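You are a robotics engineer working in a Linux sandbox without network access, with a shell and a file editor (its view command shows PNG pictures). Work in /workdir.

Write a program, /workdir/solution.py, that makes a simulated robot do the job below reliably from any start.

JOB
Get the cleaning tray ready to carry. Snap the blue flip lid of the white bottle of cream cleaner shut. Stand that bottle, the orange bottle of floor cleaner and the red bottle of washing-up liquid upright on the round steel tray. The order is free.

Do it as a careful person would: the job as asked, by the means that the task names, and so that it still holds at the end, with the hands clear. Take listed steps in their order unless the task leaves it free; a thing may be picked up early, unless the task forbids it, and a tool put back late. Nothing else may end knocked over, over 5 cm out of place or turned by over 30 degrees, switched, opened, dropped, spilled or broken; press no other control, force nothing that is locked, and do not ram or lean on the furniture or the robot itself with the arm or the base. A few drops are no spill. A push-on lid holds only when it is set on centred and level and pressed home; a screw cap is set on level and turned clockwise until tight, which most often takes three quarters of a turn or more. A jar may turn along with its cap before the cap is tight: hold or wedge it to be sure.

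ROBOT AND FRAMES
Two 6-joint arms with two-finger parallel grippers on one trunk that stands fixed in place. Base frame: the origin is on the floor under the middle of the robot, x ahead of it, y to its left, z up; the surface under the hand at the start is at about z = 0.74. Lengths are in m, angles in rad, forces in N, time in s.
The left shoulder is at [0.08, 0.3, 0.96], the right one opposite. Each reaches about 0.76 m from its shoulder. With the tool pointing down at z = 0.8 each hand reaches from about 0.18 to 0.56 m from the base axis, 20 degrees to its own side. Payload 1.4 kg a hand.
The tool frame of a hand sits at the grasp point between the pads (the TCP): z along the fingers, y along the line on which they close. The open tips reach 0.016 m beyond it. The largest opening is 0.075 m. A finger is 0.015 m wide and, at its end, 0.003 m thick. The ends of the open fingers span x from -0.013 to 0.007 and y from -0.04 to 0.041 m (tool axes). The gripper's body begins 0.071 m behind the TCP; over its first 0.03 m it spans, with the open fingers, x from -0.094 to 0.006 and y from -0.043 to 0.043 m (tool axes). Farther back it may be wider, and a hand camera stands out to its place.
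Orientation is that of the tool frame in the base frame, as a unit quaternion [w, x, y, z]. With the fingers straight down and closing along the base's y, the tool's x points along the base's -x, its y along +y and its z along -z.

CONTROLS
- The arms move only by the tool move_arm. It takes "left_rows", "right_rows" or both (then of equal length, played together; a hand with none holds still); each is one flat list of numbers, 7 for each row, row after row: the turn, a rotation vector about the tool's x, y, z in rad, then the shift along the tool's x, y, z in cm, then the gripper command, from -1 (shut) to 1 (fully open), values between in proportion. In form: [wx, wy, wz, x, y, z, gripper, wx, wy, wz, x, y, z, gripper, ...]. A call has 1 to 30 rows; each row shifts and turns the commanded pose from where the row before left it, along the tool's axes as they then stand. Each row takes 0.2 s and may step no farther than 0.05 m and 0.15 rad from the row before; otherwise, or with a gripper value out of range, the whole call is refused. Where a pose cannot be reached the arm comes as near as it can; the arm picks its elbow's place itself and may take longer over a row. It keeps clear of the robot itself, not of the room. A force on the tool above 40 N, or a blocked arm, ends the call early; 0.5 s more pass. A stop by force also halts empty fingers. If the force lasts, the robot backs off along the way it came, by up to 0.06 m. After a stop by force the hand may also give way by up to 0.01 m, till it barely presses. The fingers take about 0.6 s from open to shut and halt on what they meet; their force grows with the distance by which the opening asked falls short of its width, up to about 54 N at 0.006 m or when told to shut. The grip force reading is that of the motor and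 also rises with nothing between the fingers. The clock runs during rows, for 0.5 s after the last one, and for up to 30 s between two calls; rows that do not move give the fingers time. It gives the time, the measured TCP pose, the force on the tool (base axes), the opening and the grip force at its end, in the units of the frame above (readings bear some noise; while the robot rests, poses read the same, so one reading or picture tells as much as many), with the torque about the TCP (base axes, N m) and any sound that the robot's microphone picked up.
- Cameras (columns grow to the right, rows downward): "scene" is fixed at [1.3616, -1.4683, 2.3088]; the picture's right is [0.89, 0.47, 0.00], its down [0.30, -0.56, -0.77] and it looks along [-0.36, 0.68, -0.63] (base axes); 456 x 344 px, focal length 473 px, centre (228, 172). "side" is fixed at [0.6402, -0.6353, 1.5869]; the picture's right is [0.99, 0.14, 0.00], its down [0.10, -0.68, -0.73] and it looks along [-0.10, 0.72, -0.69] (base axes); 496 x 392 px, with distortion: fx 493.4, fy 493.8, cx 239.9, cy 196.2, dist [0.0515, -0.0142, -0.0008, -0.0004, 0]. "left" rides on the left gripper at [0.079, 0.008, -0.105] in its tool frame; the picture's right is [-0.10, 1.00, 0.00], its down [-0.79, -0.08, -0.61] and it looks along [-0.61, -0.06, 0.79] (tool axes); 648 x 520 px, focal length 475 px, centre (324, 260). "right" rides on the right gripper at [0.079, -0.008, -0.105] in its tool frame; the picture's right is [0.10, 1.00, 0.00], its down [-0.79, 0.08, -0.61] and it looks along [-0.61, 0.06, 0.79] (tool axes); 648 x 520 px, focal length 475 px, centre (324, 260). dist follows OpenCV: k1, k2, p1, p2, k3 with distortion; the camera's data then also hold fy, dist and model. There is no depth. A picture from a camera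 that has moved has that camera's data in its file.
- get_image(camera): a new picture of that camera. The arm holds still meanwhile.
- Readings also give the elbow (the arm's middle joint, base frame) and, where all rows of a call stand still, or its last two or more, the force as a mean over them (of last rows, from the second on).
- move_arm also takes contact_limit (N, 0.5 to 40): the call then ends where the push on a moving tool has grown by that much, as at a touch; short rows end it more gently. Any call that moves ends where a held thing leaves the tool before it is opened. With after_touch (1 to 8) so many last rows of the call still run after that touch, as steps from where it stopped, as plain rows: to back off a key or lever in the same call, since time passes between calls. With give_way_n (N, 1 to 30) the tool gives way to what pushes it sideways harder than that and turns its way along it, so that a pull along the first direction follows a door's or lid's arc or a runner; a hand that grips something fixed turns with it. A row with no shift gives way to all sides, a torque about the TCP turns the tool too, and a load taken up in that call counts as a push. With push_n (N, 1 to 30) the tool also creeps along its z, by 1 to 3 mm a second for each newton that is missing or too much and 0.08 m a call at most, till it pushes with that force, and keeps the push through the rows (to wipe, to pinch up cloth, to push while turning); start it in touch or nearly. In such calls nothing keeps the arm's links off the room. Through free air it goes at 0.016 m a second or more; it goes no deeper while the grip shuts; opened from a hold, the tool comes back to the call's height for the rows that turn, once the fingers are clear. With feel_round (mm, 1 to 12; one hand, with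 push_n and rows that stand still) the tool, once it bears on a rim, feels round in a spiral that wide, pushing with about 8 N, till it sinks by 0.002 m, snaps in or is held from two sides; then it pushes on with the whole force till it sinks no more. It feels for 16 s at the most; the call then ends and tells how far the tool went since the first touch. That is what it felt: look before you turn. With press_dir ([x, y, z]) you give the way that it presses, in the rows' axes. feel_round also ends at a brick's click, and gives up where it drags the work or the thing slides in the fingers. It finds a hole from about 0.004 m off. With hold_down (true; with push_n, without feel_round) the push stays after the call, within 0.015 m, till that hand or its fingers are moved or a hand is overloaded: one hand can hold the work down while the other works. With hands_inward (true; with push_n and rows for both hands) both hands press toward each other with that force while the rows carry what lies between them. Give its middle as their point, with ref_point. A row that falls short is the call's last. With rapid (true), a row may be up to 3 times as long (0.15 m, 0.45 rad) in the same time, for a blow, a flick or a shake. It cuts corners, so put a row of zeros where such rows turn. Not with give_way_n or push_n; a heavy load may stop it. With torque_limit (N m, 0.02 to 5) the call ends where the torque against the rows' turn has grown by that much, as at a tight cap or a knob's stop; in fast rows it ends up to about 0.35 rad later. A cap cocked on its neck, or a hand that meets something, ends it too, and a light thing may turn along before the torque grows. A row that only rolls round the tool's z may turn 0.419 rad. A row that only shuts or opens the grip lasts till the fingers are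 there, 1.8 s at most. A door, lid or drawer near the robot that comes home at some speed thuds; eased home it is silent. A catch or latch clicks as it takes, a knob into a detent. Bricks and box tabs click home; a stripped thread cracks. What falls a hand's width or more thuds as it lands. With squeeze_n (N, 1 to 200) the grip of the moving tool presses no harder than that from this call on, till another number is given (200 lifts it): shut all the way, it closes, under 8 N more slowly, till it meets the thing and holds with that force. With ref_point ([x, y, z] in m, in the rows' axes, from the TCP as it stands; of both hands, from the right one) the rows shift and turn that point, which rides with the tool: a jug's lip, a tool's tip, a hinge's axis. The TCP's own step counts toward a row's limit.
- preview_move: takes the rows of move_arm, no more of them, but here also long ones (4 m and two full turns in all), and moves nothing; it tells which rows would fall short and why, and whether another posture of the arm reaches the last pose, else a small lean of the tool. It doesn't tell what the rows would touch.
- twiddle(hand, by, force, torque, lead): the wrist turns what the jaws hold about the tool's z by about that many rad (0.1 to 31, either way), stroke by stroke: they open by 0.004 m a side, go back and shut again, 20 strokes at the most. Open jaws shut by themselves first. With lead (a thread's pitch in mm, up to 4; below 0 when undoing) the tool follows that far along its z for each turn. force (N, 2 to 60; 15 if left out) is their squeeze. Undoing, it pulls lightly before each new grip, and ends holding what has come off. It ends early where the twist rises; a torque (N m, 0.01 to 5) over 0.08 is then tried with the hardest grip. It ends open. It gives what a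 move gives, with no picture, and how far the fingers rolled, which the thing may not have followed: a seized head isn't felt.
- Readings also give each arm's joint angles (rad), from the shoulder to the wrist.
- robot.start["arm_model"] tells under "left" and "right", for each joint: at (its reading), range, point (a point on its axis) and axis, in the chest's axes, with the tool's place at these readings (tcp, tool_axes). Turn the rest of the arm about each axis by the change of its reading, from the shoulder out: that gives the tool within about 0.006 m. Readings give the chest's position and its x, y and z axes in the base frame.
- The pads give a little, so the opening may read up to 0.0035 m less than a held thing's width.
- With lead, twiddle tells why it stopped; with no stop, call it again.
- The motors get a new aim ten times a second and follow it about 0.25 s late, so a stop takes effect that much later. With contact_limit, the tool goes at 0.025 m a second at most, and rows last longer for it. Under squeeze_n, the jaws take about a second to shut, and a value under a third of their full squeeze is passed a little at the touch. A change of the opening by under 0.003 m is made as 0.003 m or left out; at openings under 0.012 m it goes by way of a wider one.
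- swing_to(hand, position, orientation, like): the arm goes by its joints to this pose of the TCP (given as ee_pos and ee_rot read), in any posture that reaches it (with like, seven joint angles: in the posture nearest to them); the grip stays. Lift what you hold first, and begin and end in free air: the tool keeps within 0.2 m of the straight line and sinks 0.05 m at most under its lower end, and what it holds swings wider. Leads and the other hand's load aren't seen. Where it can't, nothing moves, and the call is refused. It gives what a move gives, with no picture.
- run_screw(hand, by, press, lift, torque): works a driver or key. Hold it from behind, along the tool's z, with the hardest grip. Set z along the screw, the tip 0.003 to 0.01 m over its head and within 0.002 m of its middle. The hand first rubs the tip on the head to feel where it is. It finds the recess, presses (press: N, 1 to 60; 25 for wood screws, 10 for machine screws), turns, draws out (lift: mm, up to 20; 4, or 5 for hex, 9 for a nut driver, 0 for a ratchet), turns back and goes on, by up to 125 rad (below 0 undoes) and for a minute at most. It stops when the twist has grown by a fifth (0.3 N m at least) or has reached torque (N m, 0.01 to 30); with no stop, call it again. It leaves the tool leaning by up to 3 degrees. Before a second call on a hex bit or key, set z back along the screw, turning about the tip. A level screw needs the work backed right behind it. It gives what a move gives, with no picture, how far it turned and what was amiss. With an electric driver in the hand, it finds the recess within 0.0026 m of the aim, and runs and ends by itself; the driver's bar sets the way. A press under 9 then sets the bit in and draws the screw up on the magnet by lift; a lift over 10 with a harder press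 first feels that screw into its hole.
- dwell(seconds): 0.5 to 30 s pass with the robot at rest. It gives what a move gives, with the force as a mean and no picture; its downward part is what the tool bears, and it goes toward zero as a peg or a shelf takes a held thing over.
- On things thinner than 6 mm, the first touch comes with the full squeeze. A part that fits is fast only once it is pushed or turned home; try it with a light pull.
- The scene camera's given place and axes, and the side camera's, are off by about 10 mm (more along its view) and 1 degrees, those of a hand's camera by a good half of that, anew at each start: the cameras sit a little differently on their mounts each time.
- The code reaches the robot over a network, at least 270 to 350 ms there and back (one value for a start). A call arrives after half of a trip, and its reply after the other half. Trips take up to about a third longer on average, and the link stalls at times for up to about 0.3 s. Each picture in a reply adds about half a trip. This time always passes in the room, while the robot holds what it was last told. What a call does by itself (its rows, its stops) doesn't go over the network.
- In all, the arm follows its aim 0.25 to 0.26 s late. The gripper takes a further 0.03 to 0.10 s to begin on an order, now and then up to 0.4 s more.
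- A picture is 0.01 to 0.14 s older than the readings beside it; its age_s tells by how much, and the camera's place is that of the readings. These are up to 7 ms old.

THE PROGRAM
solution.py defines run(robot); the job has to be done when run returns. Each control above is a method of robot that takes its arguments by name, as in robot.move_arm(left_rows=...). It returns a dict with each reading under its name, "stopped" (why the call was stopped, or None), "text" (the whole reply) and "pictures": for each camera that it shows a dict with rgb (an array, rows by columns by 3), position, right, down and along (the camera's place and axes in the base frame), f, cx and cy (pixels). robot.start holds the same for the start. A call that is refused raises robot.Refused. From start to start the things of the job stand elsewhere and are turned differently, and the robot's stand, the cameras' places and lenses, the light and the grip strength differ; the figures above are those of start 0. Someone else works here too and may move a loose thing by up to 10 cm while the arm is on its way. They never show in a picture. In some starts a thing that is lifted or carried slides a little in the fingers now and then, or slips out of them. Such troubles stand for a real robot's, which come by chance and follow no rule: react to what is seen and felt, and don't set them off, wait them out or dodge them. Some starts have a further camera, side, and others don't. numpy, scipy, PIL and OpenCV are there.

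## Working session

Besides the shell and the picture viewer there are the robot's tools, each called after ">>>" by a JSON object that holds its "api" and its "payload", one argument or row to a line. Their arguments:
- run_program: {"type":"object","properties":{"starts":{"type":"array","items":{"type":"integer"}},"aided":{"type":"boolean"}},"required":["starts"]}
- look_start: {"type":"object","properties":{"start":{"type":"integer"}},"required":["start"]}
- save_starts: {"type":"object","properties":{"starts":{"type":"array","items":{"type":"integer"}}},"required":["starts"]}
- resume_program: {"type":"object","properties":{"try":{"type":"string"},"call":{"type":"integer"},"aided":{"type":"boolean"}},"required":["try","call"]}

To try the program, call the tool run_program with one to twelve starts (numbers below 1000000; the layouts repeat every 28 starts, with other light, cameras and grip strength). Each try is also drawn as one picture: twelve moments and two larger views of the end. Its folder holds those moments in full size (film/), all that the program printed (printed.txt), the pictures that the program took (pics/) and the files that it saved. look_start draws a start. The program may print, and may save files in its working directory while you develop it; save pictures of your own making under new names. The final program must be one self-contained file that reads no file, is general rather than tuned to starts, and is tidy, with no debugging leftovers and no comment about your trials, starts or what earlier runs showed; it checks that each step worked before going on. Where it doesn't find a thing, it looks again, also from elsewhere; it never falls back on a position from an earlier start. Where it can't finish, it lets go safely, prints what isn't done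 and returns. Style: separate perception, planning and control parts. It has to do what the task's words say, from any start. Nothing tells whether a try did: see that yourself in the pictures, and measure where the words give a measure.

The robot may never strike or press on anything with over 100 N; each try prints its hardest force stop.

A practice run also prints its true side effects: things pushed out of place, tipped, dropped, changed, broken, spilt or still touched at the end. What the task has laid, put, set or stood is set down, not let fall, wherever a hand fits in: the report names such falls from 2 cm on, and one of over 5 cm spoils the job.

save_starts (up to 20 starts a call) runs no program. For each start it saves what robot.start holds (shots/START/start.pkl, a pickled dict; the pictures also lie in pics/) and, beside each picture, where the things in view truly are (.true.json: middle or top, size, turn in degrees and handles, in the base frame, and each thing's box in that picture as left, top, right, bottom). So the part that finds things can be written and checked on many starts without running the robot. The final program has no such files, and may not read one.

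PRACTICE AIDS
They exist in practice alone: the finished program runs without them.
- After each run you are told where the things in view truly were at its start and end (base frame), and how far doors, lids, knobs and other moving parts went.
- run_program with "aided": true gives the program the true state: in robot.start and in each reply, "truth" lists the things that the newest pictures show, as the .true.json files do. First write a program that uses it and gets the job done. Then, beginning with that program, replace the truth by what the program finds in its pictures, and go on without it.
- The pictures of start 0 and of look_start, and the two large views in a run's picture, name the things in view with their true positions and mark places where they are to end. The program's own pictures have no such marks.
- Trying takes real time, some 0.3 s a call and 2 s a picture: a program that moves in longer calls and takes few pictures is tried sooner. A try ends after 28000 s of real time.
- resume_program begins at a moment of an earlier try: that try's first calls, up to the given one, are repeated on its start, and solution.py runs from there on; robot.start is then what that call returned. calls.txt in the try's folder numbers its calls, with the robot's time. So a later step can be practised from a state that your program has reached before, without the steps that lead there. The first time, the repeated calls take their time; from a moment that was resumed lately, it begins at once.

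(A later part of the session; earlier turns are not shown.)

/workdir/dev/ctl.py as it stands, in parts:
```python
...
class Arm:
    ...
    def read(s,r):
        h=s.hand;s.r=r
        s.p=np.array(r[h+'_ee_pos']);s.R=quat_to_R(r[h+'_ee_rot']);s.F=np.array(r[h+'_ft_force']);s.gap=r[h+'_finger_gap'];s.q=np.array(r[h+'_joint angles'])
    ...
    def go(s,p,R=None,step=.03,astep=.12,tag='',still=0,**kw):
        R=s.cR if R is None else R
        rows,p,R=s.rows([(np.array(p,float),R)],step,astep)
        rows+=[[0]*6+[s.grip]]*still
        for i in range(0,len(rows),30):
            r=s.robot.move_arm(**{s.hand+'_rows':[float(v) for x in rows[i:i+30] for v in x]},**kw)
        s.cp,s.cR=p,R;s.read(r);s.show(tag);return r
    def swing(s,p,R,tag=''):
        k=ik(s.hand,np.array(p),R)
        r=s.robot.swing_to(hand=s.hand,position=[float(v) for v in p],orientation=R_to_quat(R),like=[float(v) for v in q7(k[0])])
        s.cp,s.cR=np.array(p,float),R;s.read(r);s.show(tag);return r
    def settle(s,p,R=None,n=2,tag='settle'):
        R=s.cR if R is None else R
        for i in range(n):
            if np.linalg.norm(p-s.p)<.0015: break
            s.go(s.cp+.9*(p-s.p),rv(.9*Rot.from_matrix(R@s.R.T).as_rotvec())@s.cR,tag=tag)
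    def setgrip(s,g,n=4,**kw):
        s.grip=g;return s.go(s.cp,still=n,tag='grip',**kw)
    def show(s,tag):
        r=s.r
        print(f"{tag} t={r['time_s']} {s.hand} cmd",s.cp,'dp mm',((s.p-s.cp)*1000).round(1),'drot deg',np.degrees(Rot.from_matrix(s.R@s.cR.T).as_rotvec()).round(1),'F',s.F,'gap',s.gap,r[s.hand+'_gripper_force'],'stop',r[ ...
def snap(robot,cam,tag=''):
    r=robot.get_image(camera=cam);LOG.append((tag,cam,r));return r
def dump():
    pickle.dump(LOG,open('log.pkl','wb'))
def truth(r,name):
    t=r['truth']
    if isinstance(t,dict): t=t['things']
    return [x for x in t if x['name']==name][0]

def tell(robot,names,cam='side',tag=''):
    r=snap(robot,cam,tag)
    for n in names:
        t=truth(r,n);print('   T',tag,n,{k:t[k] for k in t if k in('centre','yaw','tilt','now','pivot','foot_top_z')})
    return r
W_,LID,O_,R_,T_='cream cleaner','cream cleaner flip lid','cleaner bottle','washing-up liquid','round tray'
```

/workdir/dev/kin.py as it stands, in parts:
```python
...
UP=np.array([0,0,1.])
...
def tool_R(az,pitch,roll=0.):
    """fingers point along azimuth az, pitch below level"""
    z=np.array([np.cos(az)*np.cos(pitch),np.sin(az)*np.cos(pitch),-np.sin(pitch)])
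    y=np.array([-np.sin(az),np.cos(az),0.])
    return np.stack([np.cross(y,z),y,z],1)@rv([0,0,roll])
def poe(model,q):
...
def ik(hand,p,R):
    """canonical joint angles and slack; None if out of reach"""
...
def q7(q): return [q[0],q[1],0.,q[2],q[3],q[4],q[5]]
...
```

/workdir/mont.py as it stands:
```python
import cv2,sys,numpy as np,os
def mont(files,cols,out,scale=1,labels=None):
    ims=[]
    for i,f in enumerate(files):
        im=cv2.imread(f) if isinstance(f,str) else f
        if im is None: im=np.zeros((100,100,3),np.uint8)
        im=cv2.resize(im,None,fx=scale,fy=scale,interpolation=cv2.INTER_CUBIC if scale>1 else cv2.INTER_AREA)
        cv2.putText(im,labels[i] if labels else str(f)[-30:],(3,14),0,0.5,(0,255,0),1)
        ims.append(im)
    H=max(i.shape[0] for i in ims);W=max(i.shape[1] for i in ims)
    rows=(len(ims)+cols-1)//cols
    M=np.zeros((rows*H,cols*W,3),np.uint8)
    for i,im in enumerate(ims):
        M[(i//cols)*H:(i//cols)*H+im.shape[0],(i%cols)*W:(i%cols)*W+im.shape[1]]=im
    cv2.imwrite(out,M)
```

>>> {"api": "run_program", "payload": {
  "starts": [0],
  "aided": true
}}

```text
start 0: the program ran to its end; ended at 52 s after 49 calls; force stops 0; side effects: none; picture: runs/004_start0/film.png
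truly, at the start (base frame, m): cream cleaner flip lid middle [0.463, 0.045, 0.964], turned to 110.0 degrees (shut 0.0, open 150.0); cream cleaner middle [0.476, 0.018, 0.843], turned 25.0 degrees; round tray middle [0.67, -0.132, 0.763], turned -62.0 degrees; cleaner bottle middle [0.547, 0.12, 0.864], turned 38.0 degrees; washing-up liquid middle [0.784, 0.207, 0.852], turned 82.0 degrees; lid middle [0.547, 0.12, 0.979], turned 38.0 degrees
truly, at the end (base frame, m): cream cleaner flip lid middle [0.476, 0.018, 0.952], turned to 5.0 degrees (shut 0.0, open 150.0); cream cleaner middle [0.476, 0.018, 0.843], turned 25.0 degrees; round tray middle [0.67, -0.132, 0.763], turned -62.0 degrees; cleaner bottle middle [0.547, 0.12, 0.864], turned 38.0 degrees; washing-up liquid middle [0.784, 0.207, 0.852], turned 82.0 degrees; lid middle [0.547, 0.12, 0.979], turned 38.0 degrees
truly, parts that move: cream cleaner flip lid turns from 0 (shut) to 150 (open) degrees: 110 at the start, 4.3 to 110 on the way, 5 at the end
 T  cream cleaner flip lid {'centre': [0.476, 0.018, 0.952], 'pivot': [0.467, 0.036, 0.947], 'now': 4.5}
press t=42.0 right cmd [0.4696 0.0046 0.9514] dp mm [10.8  9.6 20.7] drot deg [ 2.8 -3.8 -0. ] F [3.2 2.4 5. ] gap 0.0 38.2 stop None []
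[]
    tip rel -0.0049614211166837735 0.0136223025456077
   T  cream cleaner {'centre': [0.476, 0.018, 0.843], 'yaw': 25.0, 'tilt': 0, 'foot_top_z': [0.74, 0.945]}
   T  cream cleaner flip lid {'centre': [0.476, 0.018, 0.952], 'pivot': [0.467, 0.036, 0.947], 'now': 4.4}
press t=43.8 right cmd [0.4696 0.0046 0.9464] dp mm [11.7 10.5 25.6] drot deg [ 3.  -4.2 -0.1] F [2.7 2.6 5.1] gap 0.0 37.9 stop None []
[]
    tip rel -0.004558928880733816 0.013522302545607712
   T  cream cleaner {'centre': [0.476, 0.018, 0.843], 'yaw': 25.0, 'tilt': 0, 'foot_top_z': [0.74, 0.945]}
   T  cream cleaner flip lid {'centre': [0.476, 0.018, 0.952], 'pivot': [0.467, 0.036, 0.947], 'now': 4.4}
press t=45.7 right cmd [0.4696 0.0046 0.9414] dp mm [13.4 12.3 30.3] drot deg [ 3.7 -4.9 -0.1] F [0.4 1.3 6.3] gap 0.0 37.3 stop None []
[]
    tip rel -0.003709223049283882 0.013222302545607745
   T  cream cleaner {'centre': [0.476, 0.018, 0.843], 'yaw': 25.0, 'tilt': 0, 'foot_top_z': [0.74, 0.945]}
   T  cream cleaner flip lid {'centre': [0.476, 0.018, 0.952], 'pivot': [0.467, 0.036, 0.947], 'now': 4.4}
press t=47.5 right cmd [0.4696 0.0046 0.9364] dp mm [15.8 14.  35.1] drot deg [ 4.4 -5.8 -0.1] F [2.4 4.3 5.7] gap 0.0 37.9 stop None []
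[]
    tip rel -0.0032620094537839247 0.013022302545607767
   T  cream cleaner {'centre': [0.476, 0.018, 0.843], 'yaw': 25.0, 'tilt': 0, 'foot_top_z': [0.74, 0.945]}
   T  cream cleaner flip lid {'centre': [0.476, 0.018, 0.952], 'pivot': [0.467, 0.036, 0.947], 'now': 4.3}
press t=49.4 right cmd [0.4696 0.0046 0.9314] dp mm [17.2 15.1 39.5] drot deg [ 4.6 -6.2 -0.1] F [0.8 1.6 5.6] gap 0.0 38.6 stop None []
[]
    tip rel -0.0029042385773839596 0.012422302545607722
   T  cream cleaner {'centre': [0.476, 0.018, 0.843], 'yaw': 25.0, 'tilt': 0, 'foot_top_z': [0.74, 0.945]}
   T  cream cleaner flip lid {'centre': [0.476, 0.018, 0.952], 'pivot': [0.467, 0.036, 0.947], 'now': 4.3}
 t=51.7 right cmd [0.4696 0.0046 1.0314] dp mm [-1.  -0.1 -4.3] drot deg [-0.4  0.3 -0. ] F [-3.7 -2.8 -4.2] gap 0.0 37.8 stop None []
   T  cream cleaner {'centre': [0.476, 0.018, 0.843], 'yaw': 25.0, 'tilt': 0, 'foot_top_z': [0.74, 0.945]}
   T  cream cleaner flip lid {'centre': [0.476, 0.018, 0.952], 'pivot': [0.467, 0.036, 0.947], 'now': 5.0}
```

```bash
cd /workdir; grep -vE "^\[\]" runs/004_start0/printed.txt | sed -n 5,56p | sed -e "s/'foot_top_z.*//; s/'pivot.*\], //; s/gap 0.0.*//; s/cream cleaner//" | cut -c1-150; ls runs/004_start0/pics | grep png | tr '\n' ' '
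```

```text
 t=8.0 left cmd [0.33 0.25 1.03] dp mm [1.2 1.4 0.7] drot deg [0.2 0.4 0.5] F [4.2 1.9 3.4] 
grip t=11.0 right cmd [ 0.3978 -0.2995  1.0842] dp mm [-0.7  1.3 -2.1] drot deg [-0.1  0.4  0.2] F [-0.6 -0.7  0.2] 
 t=12.6 right cmd [0.4662 0.0127 1.0435] dp mm [-5.2  0.8  0. ] drot deg [-0.   0.2  0.6] F [-1.3 -0.2  0. ] 
 t=13.8 right cmd [0.4416 0.0618 1.0285] dp mm [-0.8 -0.4  1.5] drot deg [-0.   0.1  0.2] F [-5.9 -7.4 -5.5] 
 t=15.3 right cmd [0.4416 0.0618 0.9865] dp mm [-0.3  1.1 -1.7] drot deg [-0.3  0.4  0.3] F [6.1 5.8 2.6] 
settle t=16.4 right cmd [0.4419 0.0609 0.988 ] dp mm [ 0.3  0.9 -4.2] drot deg [-0.7  0.9  0.3] F [2.7 1.7 1. ] 
settle t=17.4 right cmd [0.4414 0.0609 0.9904] dp mm [ 0.6  0.7 -6.8] drot deg [-0.7  0.9  0.3] F [5.4 5.7 2.1] 
   T   {'centre': [0.476, 0.018, 0.843], 'yaw': 25.0, 'tilt': 0, 
   T   flip lid {'centre': [0.463, 0.045, 0.964], 'now': 110.0}
sweep 0.035 0.028 t=21.1 right cmd [0.4503 0.0431 0.9904] dp mm [-1.5  3.3 -3.6] drot deg [-0.4  0.5  0.1] F [3.9 5.  1.4] 
    tip rel 0.03797108405131216 0.028322302545607747
   T   {'centre': [0.476, 0.018, 0.843], 'yaw': 25.0, 'tilt': 0, 
   T   flip lid {'centre': [0.464, 0.044, 0.965], 'now': 103.8}
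sweep 0.025 0.028 t=22.9 right cmd [0.4548 0.0341 0.9904] dp mm [-0.7  3.1 -3.9] drot deg [-0.4  0.4 -0. ] F [3.6 3.6 1.7] 
    tip rel 0.027372121837963146 0.02802230254560778
   T   {'centre': [0.476, 0.018, 0.843], 'yaw': 25.0, 'tilt': 0, 
   T   flip lid {'centre': [0.467, 0.038, 0.967], 'now': 85.0}
sweep 0.015 0.028 t=24.9 right cmd [0.4593 0.0252 0.9904] dp mm [-0.2  3.  -4.4] drot deg [-0.4  0.4 -0. ] F [4.  4.7 2.4] 
    tip rel 0.017086209141464116 0.027522302545607724
   T   {'centre': [0.476, 0.018, 0.843], 'yaw': 25.0, 'tilt': 0, 
   T   flip lid {'centre': [0.47, 0.03, 0.966], 'now': 60.3}
sweep 0.005 0.028 t=26.7 right cmd [0.4637 0.0162 0.9904] dp mm [ 0.3  2.2 -6.2] drot deg [-0.7  0.6 -0.1] F [3.9 4.9 1.9] 
    tip rel 0.006129476051715142 0.0257223025456077
   T   {'centre': [0.476, 0.018, 0.843], 'yaw': 25.0, 'tilt': 0, 
   T   flip lid {'centre': [0.473, 0.023, 0.962], 'now': 35.7}
sweep -0.005 0.026 t=28.8 right cmd [0.4682 0.0073 0.9884] dp mm [-0.4  2.1 -4.6] drot deg [-0.7  0.6 -0.1] F [4.  4.6 2.6] 
    tip rel -0.0036197803301839296 0.025322302545607744
   T   {'centre': [0.476, 0.018, 0.843], 'yaw': 25.0, 'tilt': 0, 
   T   flip lid {'centre': [0.475, 0.02, 0.959], 'now': 24.6}
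sweep -0.008 0.02 t=30.7 right cmd [0.4696 0.0046 0.9824] dp mm [-1.4  2.4 -4.1] drot deg [-0.7  0.6 -0.1] F [7.2 6.5 1.9] 
    tip rel -0.005945291026783717 0.019822302545607684
   T   {'centre': [0.476, 0.018, 0.843], 'yaw': 25.0, 'tilt': 0, 
   T   flip lid {'centre': [0.476, 0.018, 0.954], 'now': 11.8}
sweep -0.008 0.014 t=32.5 right cmd [0.4696 0.0046 0.9764] dp mm [-0.6  2.1 -1.3] drot deg [-0.4  0.2 -0. ] F [2.  2.8 1.3] 
    tip rel -0.006571390060483642 0.016622302545607703
   T   {'centre': [0.476, 0.018, 0.843], 'yaw': 25.0, 'tilt': 0, 
   T   flip lid {'centre': [0.476, 0.018, 0.952], 'now': 5.0}
press t=34.4 right cmd [0.4696 0.0046 0.9714] dp mm [0.7 2.8 2.6] drot deg [ 0.1 -0.4 -0.2] F [3.1 3.8 2.3] 
    tip rel -0.0065266687009336525 0.015522302545607713
   T   {'centre': [0.476, 0.018, 0.843], 'yaw': 25.0, 'tilt': 0, 
   T   flip lid {'centre': [0.476, 0.018, 0.952], 'now': 4.9}
press t=36.3 right cmd [0.4696 0.0046 0.9664] dp mm [4.4 5.1 7.3] drot deg [ 0.9 -1.4 -0.1] F [3.4 4.3 3.4] 
    tip rel -0.0061241764649836725 0.015222302545607747
   T   {'centre': [0.476, 0.018, 0.843], 'yaw': 25.0, 'tilt': 0, 
   T   flip lid {'centre': [0.476, 0.018, 0.952], 'now': 4.7}
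press t=38.2 right cmd [0.4696 0.0046 0.9614] dp mm [ 7.4  6.9 11.7] drot deg [ 1.7 -2.4 -0.1] F [2.7 4.8 4. ] 
    tip rel -0.005855848307683692 0.014622302545607702
   T   {'centre': [0.476, 0.018, 0.843], 'yaw': 25.0, 'tilt': 0, 
   T   flip lid {'centre': [0.476, 0.018, 0.952], 'now': 4.5}
press t=40.2 right cmd [0.4696 0.0046 0.9564] dp mm [ 9.4  8.7 16.2] drot deg [ 2.2 -3.2 -0.1] F [3.8 4.  3.8] 
    tip rel -0.005140306554883756 0.014122302545607757
   T   {'centre': [0.476, 0.018, 0.843], 'yaw': 25.0, 'tilt': 0, 
000_left.png 000_right.png 000_scene.png 000_side.png 007_left.png 015_side.png 017_left.png 018_right.png 020_left.png 023_left.png 025_left.png 027_left.png 030_left.png 032_left.png 034_left.png 037_left.png 039_left.png 041_left.png 044_left.png 046_left.png 048_left.png 051_left.png 053_left.png 055_left.png 058_left.png 
```

```bash
cd /workdir; python3 - <<'E'
import sys; sys.path.insert(0,'dev')
from kin import *
np.set_printoptions(precision=3,suppress=True,linewidth=200)
LOG=pickle.load(open('runs/004_start0/log.pkl','rb'))
d=pickle.load(open(f'shots/0/start.pkl','rb'))
m=d['arm_model']['right']
for k,z in zip(range(-9,-1),np.arange(.9664,.93,-.005)):
    r=LOG[k][2]
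    q=np.array(r['right_joint angles']);p,R,pts,axs=poe(m,q)
    qc=np.array(q7(ik('right',np.array([.4696,.0046,z]),tool_R(.5,.8))[0]))
    F=np.array(r['right_ft_force']);T=np.array(r['right_ft_torque'])
    tau=np.array([a@(np.cross(p-c,F)+T) for a,c in zip(axs,pts)])
    print(np.delete(q-qc,2),np.delete(tau,2),F,T)
from mont import *
P='runs/004_start0/pics/'
ims=[cv2.imread(P+x+'.png') for x in ['007_left','017_left','025_left','058_left','018_right']]+[cv2.imread(sorted(__import__('glob').glob(P+'*left.png'))[-1])]
mont([cv2.rotate(i,cv2.ROTATE_180) for i in ims],3,'v/a.png',labels=list('abcdef'))
E
```

```text
Traceback (most recent call last):
  File "<stdin>", line 9, in <module>
KeyError: 'right_joint angles'
```

View /workdir/v/a.png

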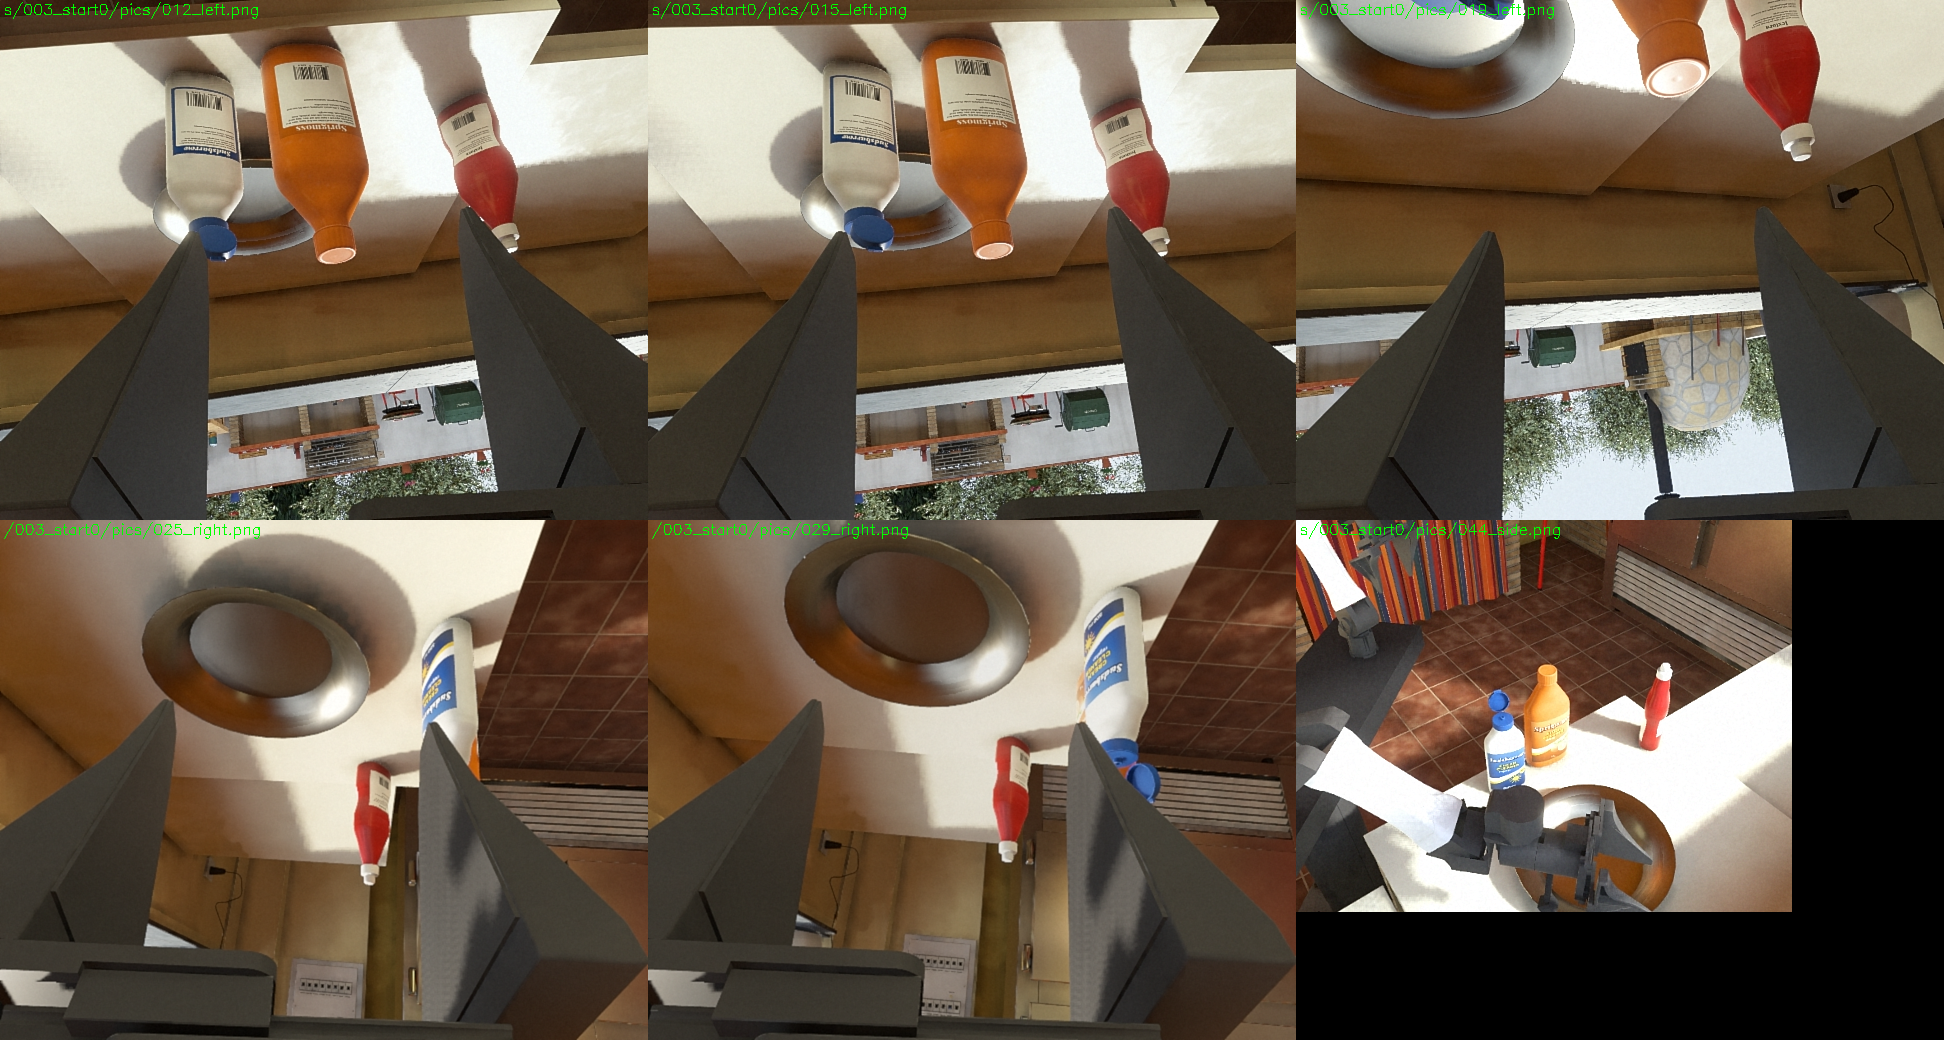

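```bash
cd /workdir; python3 - <<'E'
s=open('dev/ctl.py').read()
s=s.replace("""        r=s.r
        print(""","""        r=s.r
        LOG.append((tag,'move',dict(r,hand=s.hand,cp=s.cp.copy(),cR=s.cR.copy())))
        ex=[x for x in r['text'].split('\\n') if not any(k in x for k in ('_ee_','_ft_','finger_gap','gripper_force','joint angles','_elbow','chest','time_s','joints allow','mean force'))]
        if ex: print('   !!',ex)
        print(""").replace("""'gap',s.gap,r[s.hand+'_gripper_force'],'stop',r['stopped'],list(r.get('pictures',{})))""","""s.gap,r['stopped'] or '')""").replace("""'dp mm'""","'dp'").replace("'drot deg'","'dr'")
s=s.replace("""    for n in names:
        t=truth(r,n);print('   T',tag,n,{k:t[k] for k in t if k in('centre','yaw','tilt','now','pivot','foot_top_z')})""","""    print('   T',tag,[[t[k] for k in t if k in('centre','yaw','tilt','now','foot_top_z')] for t in [truth(r,n) for n in names]])""")
open('dev/ctl.py','w').write(s)
E
cat > dev/p2.py <<'E'
def run(robot):
    L=Arm(robot,'left');A=Arm(robot,'right')
    for X in (L,A):
        X.go(X.cp+[0,0,.08],tag='up');X.go(X.cp+[0,0,.12],tool_R(0,1.0),tag='up')
    L.swing((.33,.25,1.03),tool_R(-.9,.95));snap(robot,'left')
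    w=truth(robot.start,W_);l=truth(robot.start,LID)
    c=np.array(w['centre']);pv=np.array(l['pivot']);back=pv-c;back[2]=0;back/=np.linalg.norm(back);c[2]=pv[2]
    R=tool_R(.65,.8);tip=R[:,2]*.016
    A.setgrip(-1)
    A.swing(c+back*.0+[0,0,.085]-tip,R)
    A.go(c+back*.055+[0,0,.07]-tip)
    p=c+back*.055+[0,0,.028]-tip;A.go(p)
    A.go(c-back*.005+[0,0,.03]-tip,step=.005);snap(robot,'left');snap(robot,'right')
    R=tool_R(.65,1.1);tip=R[:,2]*.016
    A.go(c-back*.008+[0,0,.03]-tip,R,step=.005);snap(robot,'left');snap(robot,'right')
    A.go(c-back*.008+[0,0,.014]-tip,R,step=.005);snap(robot,'left');snap(robot,'right')
    for f in (5,10,15,20,25,30):
        r=A.go(A.cp,still=15,push_n=f,press_dir=[float(v) for v in A.cR.T@-UP],tag=f'push {f}')
        print('    tip rel',(A.p+A.R[:,2]*.016-c)@back,(A.p+A.R[:,2]*.016-c))
        r=tell(robot,[W_,LID],'left')
        if truth(r,LID)['now']<2:break
    A.go(A.cp+[0,0,.1]);tell(robot,[W_,LID],'left')
    A.swing(c+[0,0,.06]-tip,tool_R(.65,.6));A.setgrip(1)
    # white to tray
    g=c+[0,0,-.006];R=tool_R(.65,.3)
    A.swing(g-R[:,2]*.09+[0,0,.02],R);snap(robot,'right');snap(robot,'left')
    A.go(g-R[:,2]*.06);A.settle(g-R[:,2]*.06,R);snap(robot,'right')
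    A.go(A.cp+R[:,2]*.06,step=.01);snap(robot,'right');tell(robot,[W_,LID],'left')
    A.setgrip(-1);snap(robot,'right');tell(robot,[W_,LID],'left')
    for i in range(3):
        A.go(A.cp+[0,0,.04],step=.01,tag='lift');print(A.p);tell(robot,[W_,LID],'left')
    snap(robot,'right')
    t=np.array(truth(robot.start,T_)['centre'])
    A.go([t[0],t[1],A.cp[2]],tool_R(.25,.3),step=.02,tag='over');print(A.p);tell(robot,[W_,LID],'left');snap(robot,'side');snap(robot,'right')
    for i in range(6):
        A.go(A.cp-[0,0,.02],step=.005,tag='lower');print(A.p);tell(robot,[W_,LID],'left')
    A.setgrip(1);tell(robot,[W_,LID],'left')
    A.go(A.cp-A.cR[:,2]*.08+[0,0,.03]);tell(robot,[W_,LID,T_],'side')
    dump()
E
cat dev/kin.py dev/ctl.py dev/p2.py > solution.py
cat > last.sh <<'E'
ls -d runs/*/ | sort -V | tail -${1:-1}
E
```

```text
(no output)
```

>>> {"api": "run_program", "payload": {
  "starts": [0],
  "aided": true
}}

```text
start 0: the program ran to its end; ended at 93 s after 69 calls; force stops 0; side effects: cream cleaner tipped; picture: runs/005_start0/film.png
truly, at the start (base frame, m): cream cleaner flip lid middle [0.463, 0.045, 0.964], turned to 110.0 degrees (shut 0.0, open 150.0); cream cleaner middle [0.476, 0.018, 0.843], turned 25.0 degrees; round tray middle [0.67, -0.132, 0.763], turned -62.0 degrees; cleaner bottle middle [0.547, 0.12, 0.864], turned 38.0 degrees; washing-up liquid middle [0.784, 0.207, 0.852], turned 82.0 degrees; lid middle [0.547, 0.12, 0.979], turned 38.0 degrees
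truly, at the end (base frame, m): cream cleaner flip lid middle [0.514, -0.209, 0.763], turned to 0.0 degrees (shut 0.0, open 150.0); cream cleaner middle [0.485, -0.105, 0.763], turned 16.0 degrees; round tray middle [0.699, -0.151, 0.763], turned -66.0 degrees; cleaner bottle middle [0.547, 0.12, 0.864], turned 38.0 degrees; washing-up liquid middle [0.784, 0.207, 0.852], turned 82.0 degrees; lid middle [0.547, 0.12, 0.979], turned 38.0 degrees
truly, parts that move: cream cleaner flip lid turns from 0 (shut) to 150 (open) degrees: 110 at the start, -0 to 110 on the way, 0 at the end
.514, -0.209, 0.763], 0.0]]
lift t=63.6 right cmd [0.4757 0.0198 1.0221] dp [ -0.6  -0.4 -10. ] dr [-0.4  0.6 -0.1] F [-0.2 -2.8 -3.6] 0.0 
[0.4751 0.0194 1.0121]
   T  [[[0.485, -0.105, 0.763], 16.0, 90, [0.74, 0.786]], [[0.514, -0.209, 0.763], 0.0]]
lift t=66.1 right cmd [0.4757 0.0198 1.0621] dp [ 0.5 -0.7 -8.5] dr [-0.4  0.6 -0.1] F [-1.  -0.8 -1.9] 0.0 
[0.4762 0.0191 1.0536]
   T  [[[0.485, -0.105, 0.763], 16.0, 90, [0.74, 0.786]], [[0.514, -0.209, 0.763], 0.0]]
over t=70.7 right cmd [ 0.67   -0.132   1.0621] dp [-0.6  2.   3. ] dr [ 0.1 -0.9  0.6] F [-9.  -3.5 -3.7] 0.0 
[ 0.6694 -0.13    1.0651]
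   T  [[[0.485, -0.105, 0.763], 16.0, 90, [0.74, 0.786]], [[0.514, -0.209, 0.763], 0.0]]
lower t=74.5 right cmd [ 0.67   -0.132   1.0421] dp [-0.5  1.4  7.1] dr [ 0.  -0.3  0.4] F [0.5 0.6 1.5] 0.0 
[ 0.6695 -0.1306  1.0492]
   T  [[[0.485, -0.105, 0.763], 16.0, 90, [0.74, 0.786]], [[0.514, -0.209, 0.763], 0.0]]
lower t=76.9 right cmd [ 0.67   -0.132   1.0221] dp [-0.7  1.2  9.1] dr [ 0.1 -0.4  0.4] F [3.7 1.8 2.5] 0.0 
[ 0.6693 -0.1308  1.0312]
   T  [[[0.485, -0.105, 0.763], 16.0, 90, [0.74, 0.786]], [[0.514, -0.209, 0.763], 0.0]]
lower t=79.4 right cmd [ 0.67   -0.132   1.0021] dp [-0.7  2.6 10.1] dr [ 0.1 -0.4  0.4] F [ 1.7 -0.1  2.8] 0.0 
[ 0.6693 -0.1294  1.0122]
   T  [[[0.485, -0.105, 0.763], 16.0, 90, [0.74, 0.786]], [[0.514, -0.209, 0.763], 0.0]]
lower t=81.9 right cmd [ 0.67   -0.132   0.9821] dp [0.  1.8 9.3] dr [ 0.  -0.3  0.4] F [0.3 0.5 1.9] 0.0 
[ 0.67   -0.1302  0.9914]
   T  [[[0.485, -0.105, 0.763], 16.0, 90, [0.74, 0.786]], [[0.514, -0.209, 0.763], 0.0]]
lower t=84.3 right cmd [ 0.67   -0.132   0.9621] dp [-0.1  2.6 10. ] dr [ 0.1 -0.4  0.4] F [ 1.2 -0.2  2.3] 0.0 
[ 0.6699 -0.1294  0.9721]
   T  [[[0.485, -0.105, 0.763], 16.0, 90, [0.74, 0.786]], [[0.514, -0.209, 0.763], 0.0]]
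lower t=86.8 right cmd [ 0.67   -0.132   0.9421] dp [ 1.6  3.  10. ] dr [ 0.1 -0.4  0.4] F [ 0.6 -0.7  2.2] 0.0 
[ 0.6716 -0.129   0.9521]
   T  [[[0.485, -0.105, 0.763], 16.0, 90, [0.74, 0.786]], [[0.514, -0.209, 0.763], 0.0]]
grip t=89.7 right cmd [ 0.67   -0.132   0.9421] dp [1.3 2.7 9.1] dr [ 0.1 -0.5  0.3] F [0.7 0.2 1.6] 0.075 
   T  [[[0.485, -0.105, 0.763], 16.0, 90, [0.74, 0.786]], [[0.514, -0.209, 0.763], 0.0]]
 t=92.0 right cmd [ 0.5959 -0.1509  0.9958] dp [ 5.2  2.1 -0.9] dr [ 0.  -0.3  0.2] F [5.9 0.8 0.6] 0.075 
   T  [[[0.485, -0.105, 0.763], 16.0, 90, [0.74, 0.786]], [[0.514, -0.209, 0.763], 0.0], [[0.699, -0.151, 0.763], -66.0, 0, [0.74, 0.786]]]
```

```bash
cd /workdir; D=$(sh last.sh); sed -n 13,60p $D/printed.txt | cut -c1-250
```

```text
push 5 t=29.5 right cmd [0.4738 0.0065 0.9753] dp [-0.   1.7 -0.3] dr [ 1.  -1.5 -0.1] F [7.1 5.8 8.3] 0.0 
    tip rel -0.006400357153053701 [ 0.004  -0.0052  0.014 ]
   T  [[[0.476, 0.018, 0.843], 25.0, 0, [0.74, 0.946]], [[0.477, 0.018, 0.952], 4.1]]
push 10 t=34.1 right cmd [0.4738 0.0065 0.9753] dp [15.2 11.9  0. ] dr [ 4.6 -6.4 -0. ] F [ 2.9  1.5 10.2] 0.0 
    tip rel -0.003808016655323525 [0.0203 0.0059 0.0152]
   T  [[[0.484, 0.024, 0.845], 25.0, 6, [0.739, 0.952]], [[0.493, 0.03, 0.953], 3.4]]
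   !! ['heard: click']
push 15 t=38.8 right cmd [0.4738 0.0065 0.9753] dp [  6.4   4.3 -75.6] dr [ 1.2 -2.5 -0.1] F [-0.4  0.2  1.7] 0.0 
    tip rel -0.00699950361740274 [ 0.0106 -0.0025 -0.0612]
   T  [[[0.495, -0.097, 0.78], 24.0, 80, [0.733, 0.828]], [[0.535, -0.195, 0.798], 0.0]]
UNREACH [0.4738 0.0065 1.0253] None
UNREACH [0.4738 0.0065 1.0503] None
UNREACH [0.4738 0.0065 1.0753] None
 t=41.0 right cmd [0.4738 0.0065 1.0753] dp [ -0.7  -0.7 -85.9] dr [ 0.1 -0.7  0. ] F [-6.5 -5.9 -5.1] 0.0 
   T  [[[0.485, -0.105, 0.763], 16.0, 90, [0.74, 0.786]], [[0.514, -0.209, 0.763], 0.0]]
 t=43.2 right cmd [0.4702 0.0136 1.0213] dp [ 2.9 -0.9 -2.9] dr [-0.4  0.3 -0.1] F [5.3 3.5 1.6] 0.0 
grip t=45.5 right cmd [0.4702 0.0136 1.0213] dp [ 1.4 -0.2 -4.1] dr [-0.4  0.5 -0.1] F [2.1 1.2 0.3] 0.075 
 t=47.1 right cmd [ 0.4076 -0.034   0.9876] dp [ 2.3 -0.2 -1.7] dr [-0.3  0.5 -0.1] F [4.1 2.6 1.1] 0.075 
 t=49.5 right cmd [ 0.4304 -0.0167  0.9587] dp [-1.3 -2.7 -4.1] dr [-0.4  0.6 -0.3] F [-4.7 -4.1 -0.6] 0.075 
settle t=50.9 right cmd [ 0.4315 -0.0142  0.9624] dp [ 0.5 -1.8 -0.8] dr [-0.1  0.3 -0.3] F [-1.7 -0.6  1.4] 0.075 
settle t=52.0 right cmd [ 0.43   -0.0149  0.9599] dp [ 1.9 -0.3  2.9] dr [ 0.4 -0.3 -0.2] F [-0.9  0.   1.6] 0.075 
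 t=54.6 right cmd [0.4757 0.0198 0.9421] dp [-2.6 -2.5  0.4] dr [ 0.   0.1 -0.3] F [-4.2 -4.   0.3] 0.075 
   T  [[[0.485, -0.105, 0.763], 16.0, 90, [0.74, 0.786]], [[0.514, -0.209, 0.763], 0.0]]
grip t=58.1 right cmd [0.4757 0.0198 0.9421] dp [-1.9 -1.6  0.5] dr [ 0.1  0.1 -0.2] F [-3.  -3.1 -0.1] 0.0 
   T  [[[0.485, -0.105, 0.763], 16.0, 90, [0.74, 0.786]], [[0.514, -0.209, 0.763], 0.0]]
lift t=61.4 right cmd [0.4757 0.0198 0.9821] dp [-1.1 -1.4 -8.9] dr [-0.3  0.7 -0.1] F [ 0.4 -0.4 -3. ] 0.0 
[0.4746 0.0184 0.9732]
   T  [[[0.485, -0.105, 0.763], 16.0, 90, [0.74, 0.786]], [[0.514, -0.209, 0.763], 0.0]]
lift t=63.6 right cmd [0.4757 0.0198 1.0221] dp [ -0.6  -0.4 -10. ] dr [-0.4  0.6 -0.1] F [-0.2 -2.8 -3.6] 0.0 
[0.4751 0.0194 1.0121]
   T  [[[0.485, -0.105, 0.763], 16.0, 90, [0.74, 0.786]], [[0.514, -0.209, 0.763], 0.0]]
lift t=66.1 right cmd [0.4757 0.0198 1.0621] dp [ 0.5 -0.7 -8.5] dr [-0.4  0.6 -0.1] F [-1.  -0.8 -1.9] 0.0 
[0.4762 0.0191 1.0536]
   T  [[[0.485, -0.105, 0.763], 16.0, 90, [0.74, 0.786]], [[0.514, -0.209, 0.763], 0.0]]
over t=70.7 right cmd [ 0.67   -0.132   1.0621] dp [-0.6  2.   3. ] dr [ 0.1 -0.9  0.6] F [-9.  -3.5 -3.7] 0.0 
[ 0.6694 -0.13    1.0651]
   T  [[[0.485, -0.105, 0.763], 16.0, 90, [0.74, 0.786]], [[0.514, -0.209, 0.763], 0.0]]
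lower t=74.5 right cmd [ 0.67   -0.132   1.0421] dp [-0.5  1.4  7.1] dr [ 0.  -0.3  0.4] F [0.5 0.6 1.5] 0.0 
[ 0.6695 -0.1306  1.0492]
   T  [[[0.485, -0.105, 0.763], 16.0, 90, [0.74, 0.786]], [[0.514, -0.209, 0.763], 0.0]]
lower t=76.9 right cmd [ 0.67   -0.132   1.0221] dp [-0.7  1.2  9.1] dr [ 0.1 -0.4  0.4] F [3.7 1.8 2.5] 0.0 
[ 0.6693 -0.1308  1.0312]
   T  [[[0.485, -0.105, 0.763], 16.0, 90, [0.74, 0.786]], [[0.514, -0.209, 0.763], 0.0]]
lower t=79.4 right cmd [ 0.67   -0.132   1.0021] dp [-0.7  2.6 10.1] dr [ 0.1 -0.4  0.4] F [ 1.7 -0.1  2.8] 0.0 
[ 0.6693 -0.1294  1.0122]
   T  [[[0.485, -0.105, 0.763], 16.0, 90, [0.74, 0.786]], [[0.514, -0.209, 0.763], 0.0]]
lower t=81.9 right cmd [ 0.67   -0.132   0.9821] dp [0.  1.8 9.3] dr [ 0.  -0.3  0.4] F [0.3 0.5 1.9] 0.0 
[ 0.67   -0.1302  0.9914]
```

```bash
cd /workdir; python3 - <<'E'
import sys; sys.path.insert(0,'dev')
from kin import *
np.set_printoptions(precision=3,suppress=True,linewidth=200)
LOG=pickle.load(open('runs/005_start0/log.pkl','rb'))
d=pickle.load(open(f'shots/0/start.pkl','rb'))
m=d['arm_model']['right']
X=[];Y=[]
for tag,k,r in LOG:
    if k!='move' or r['hand']!='right' or 'push' in tag: continue
    q=np.array(r['right_joint angles']);p,R,pts,axs=poe(m,q)
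    s=ik('right',r['cp'],r['cR'])
    if s is None: continue
    qc=np.array(q7(s[0]))
    F=np.array(r['right_ft_force']);T=np.array(r['right_ft_torque'])
    tau=np.array([a@(np.cross(p-c,F)+T) for a,c in zip(axs,pts)])
    X.append(np.delete(q-qc,2));Y.append(np.delete(tau,2))
X=np.array(X);Y=np.array(Y)
for j in range(6):
    k=X[:,j]@Y[:,j]/(X[:,j]@X[:,j]);print(j,k,np.corrcoef(X[:,j],Y[:,j])[0,1],X[:,j].min(),X[:,j].max(),Y[:,j].min(),Y[:,j].max())
from mont import *
import glob
P='runs/005_start0/pics/'
fs=sorted(glob.glob(P+'*.png'))[4:];print([f[-13:] for f in fs])
ims=[cv2.imread(f) for f in fs[1:7]]
mont([cv2.rotate(i,cv2.ROTATE_180) for i in ims],3,'v/a.png',labels=list('abcdef'))
E
```

```text
0 50.40739498765932 0.3533638050857106 -0.004458559934331863 0.006230002423679104 -1.0688349712464824 0.8140353134779208
1 7.936594723197493 0.08974160889819326 -0.022093667722070998 0.020322057244236857 -1.8362874462405687 1.7311235355556753
2 91.70594119009614 0.7523616709266402 -0.023966844313644486 0.027221751465152044 -2.6608034163378247 3.7844848564439233
3 -34.96174098535155 -0.43469478560961045 -0.02185140983367996 0.023379318897549406 -1.8804257663099029 3.0453284542552366
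4 -1.0964354221082089 -0.03154637947840053 -0.007331896494387369 0.006070285276011278 -0.2933906735493755 0.32479367237575135
5 5.499998198960592 0.2738357047291889 -0.005201241710378605 0.007903907068503978 -0.15184186332745092 0.10568652989552842
['/007_left.png', '/015_left.png', '016_right.png', '/018_left.png', '019_right.png', '/022_left.png', '023_right.png', '/026_left.png', '/028_left.png', '/031_left.png', '/033_left.png', '038_right.png', '/039_left.png', '044_right.png', '046_right.png', '/047_left.png', '050_right.png', '/051_left.png', '/053_left.png', '/056_left.png', '/058_left.png', '059_right.png', '/062_left.png', '/063_side.png', '064_right.png', '/066_left.png', '/069_left.png', '/071_left.png', '/074_left.png', '/076_left.png', '/078_left.png', '/081_left.png', '/083_side.png']
```

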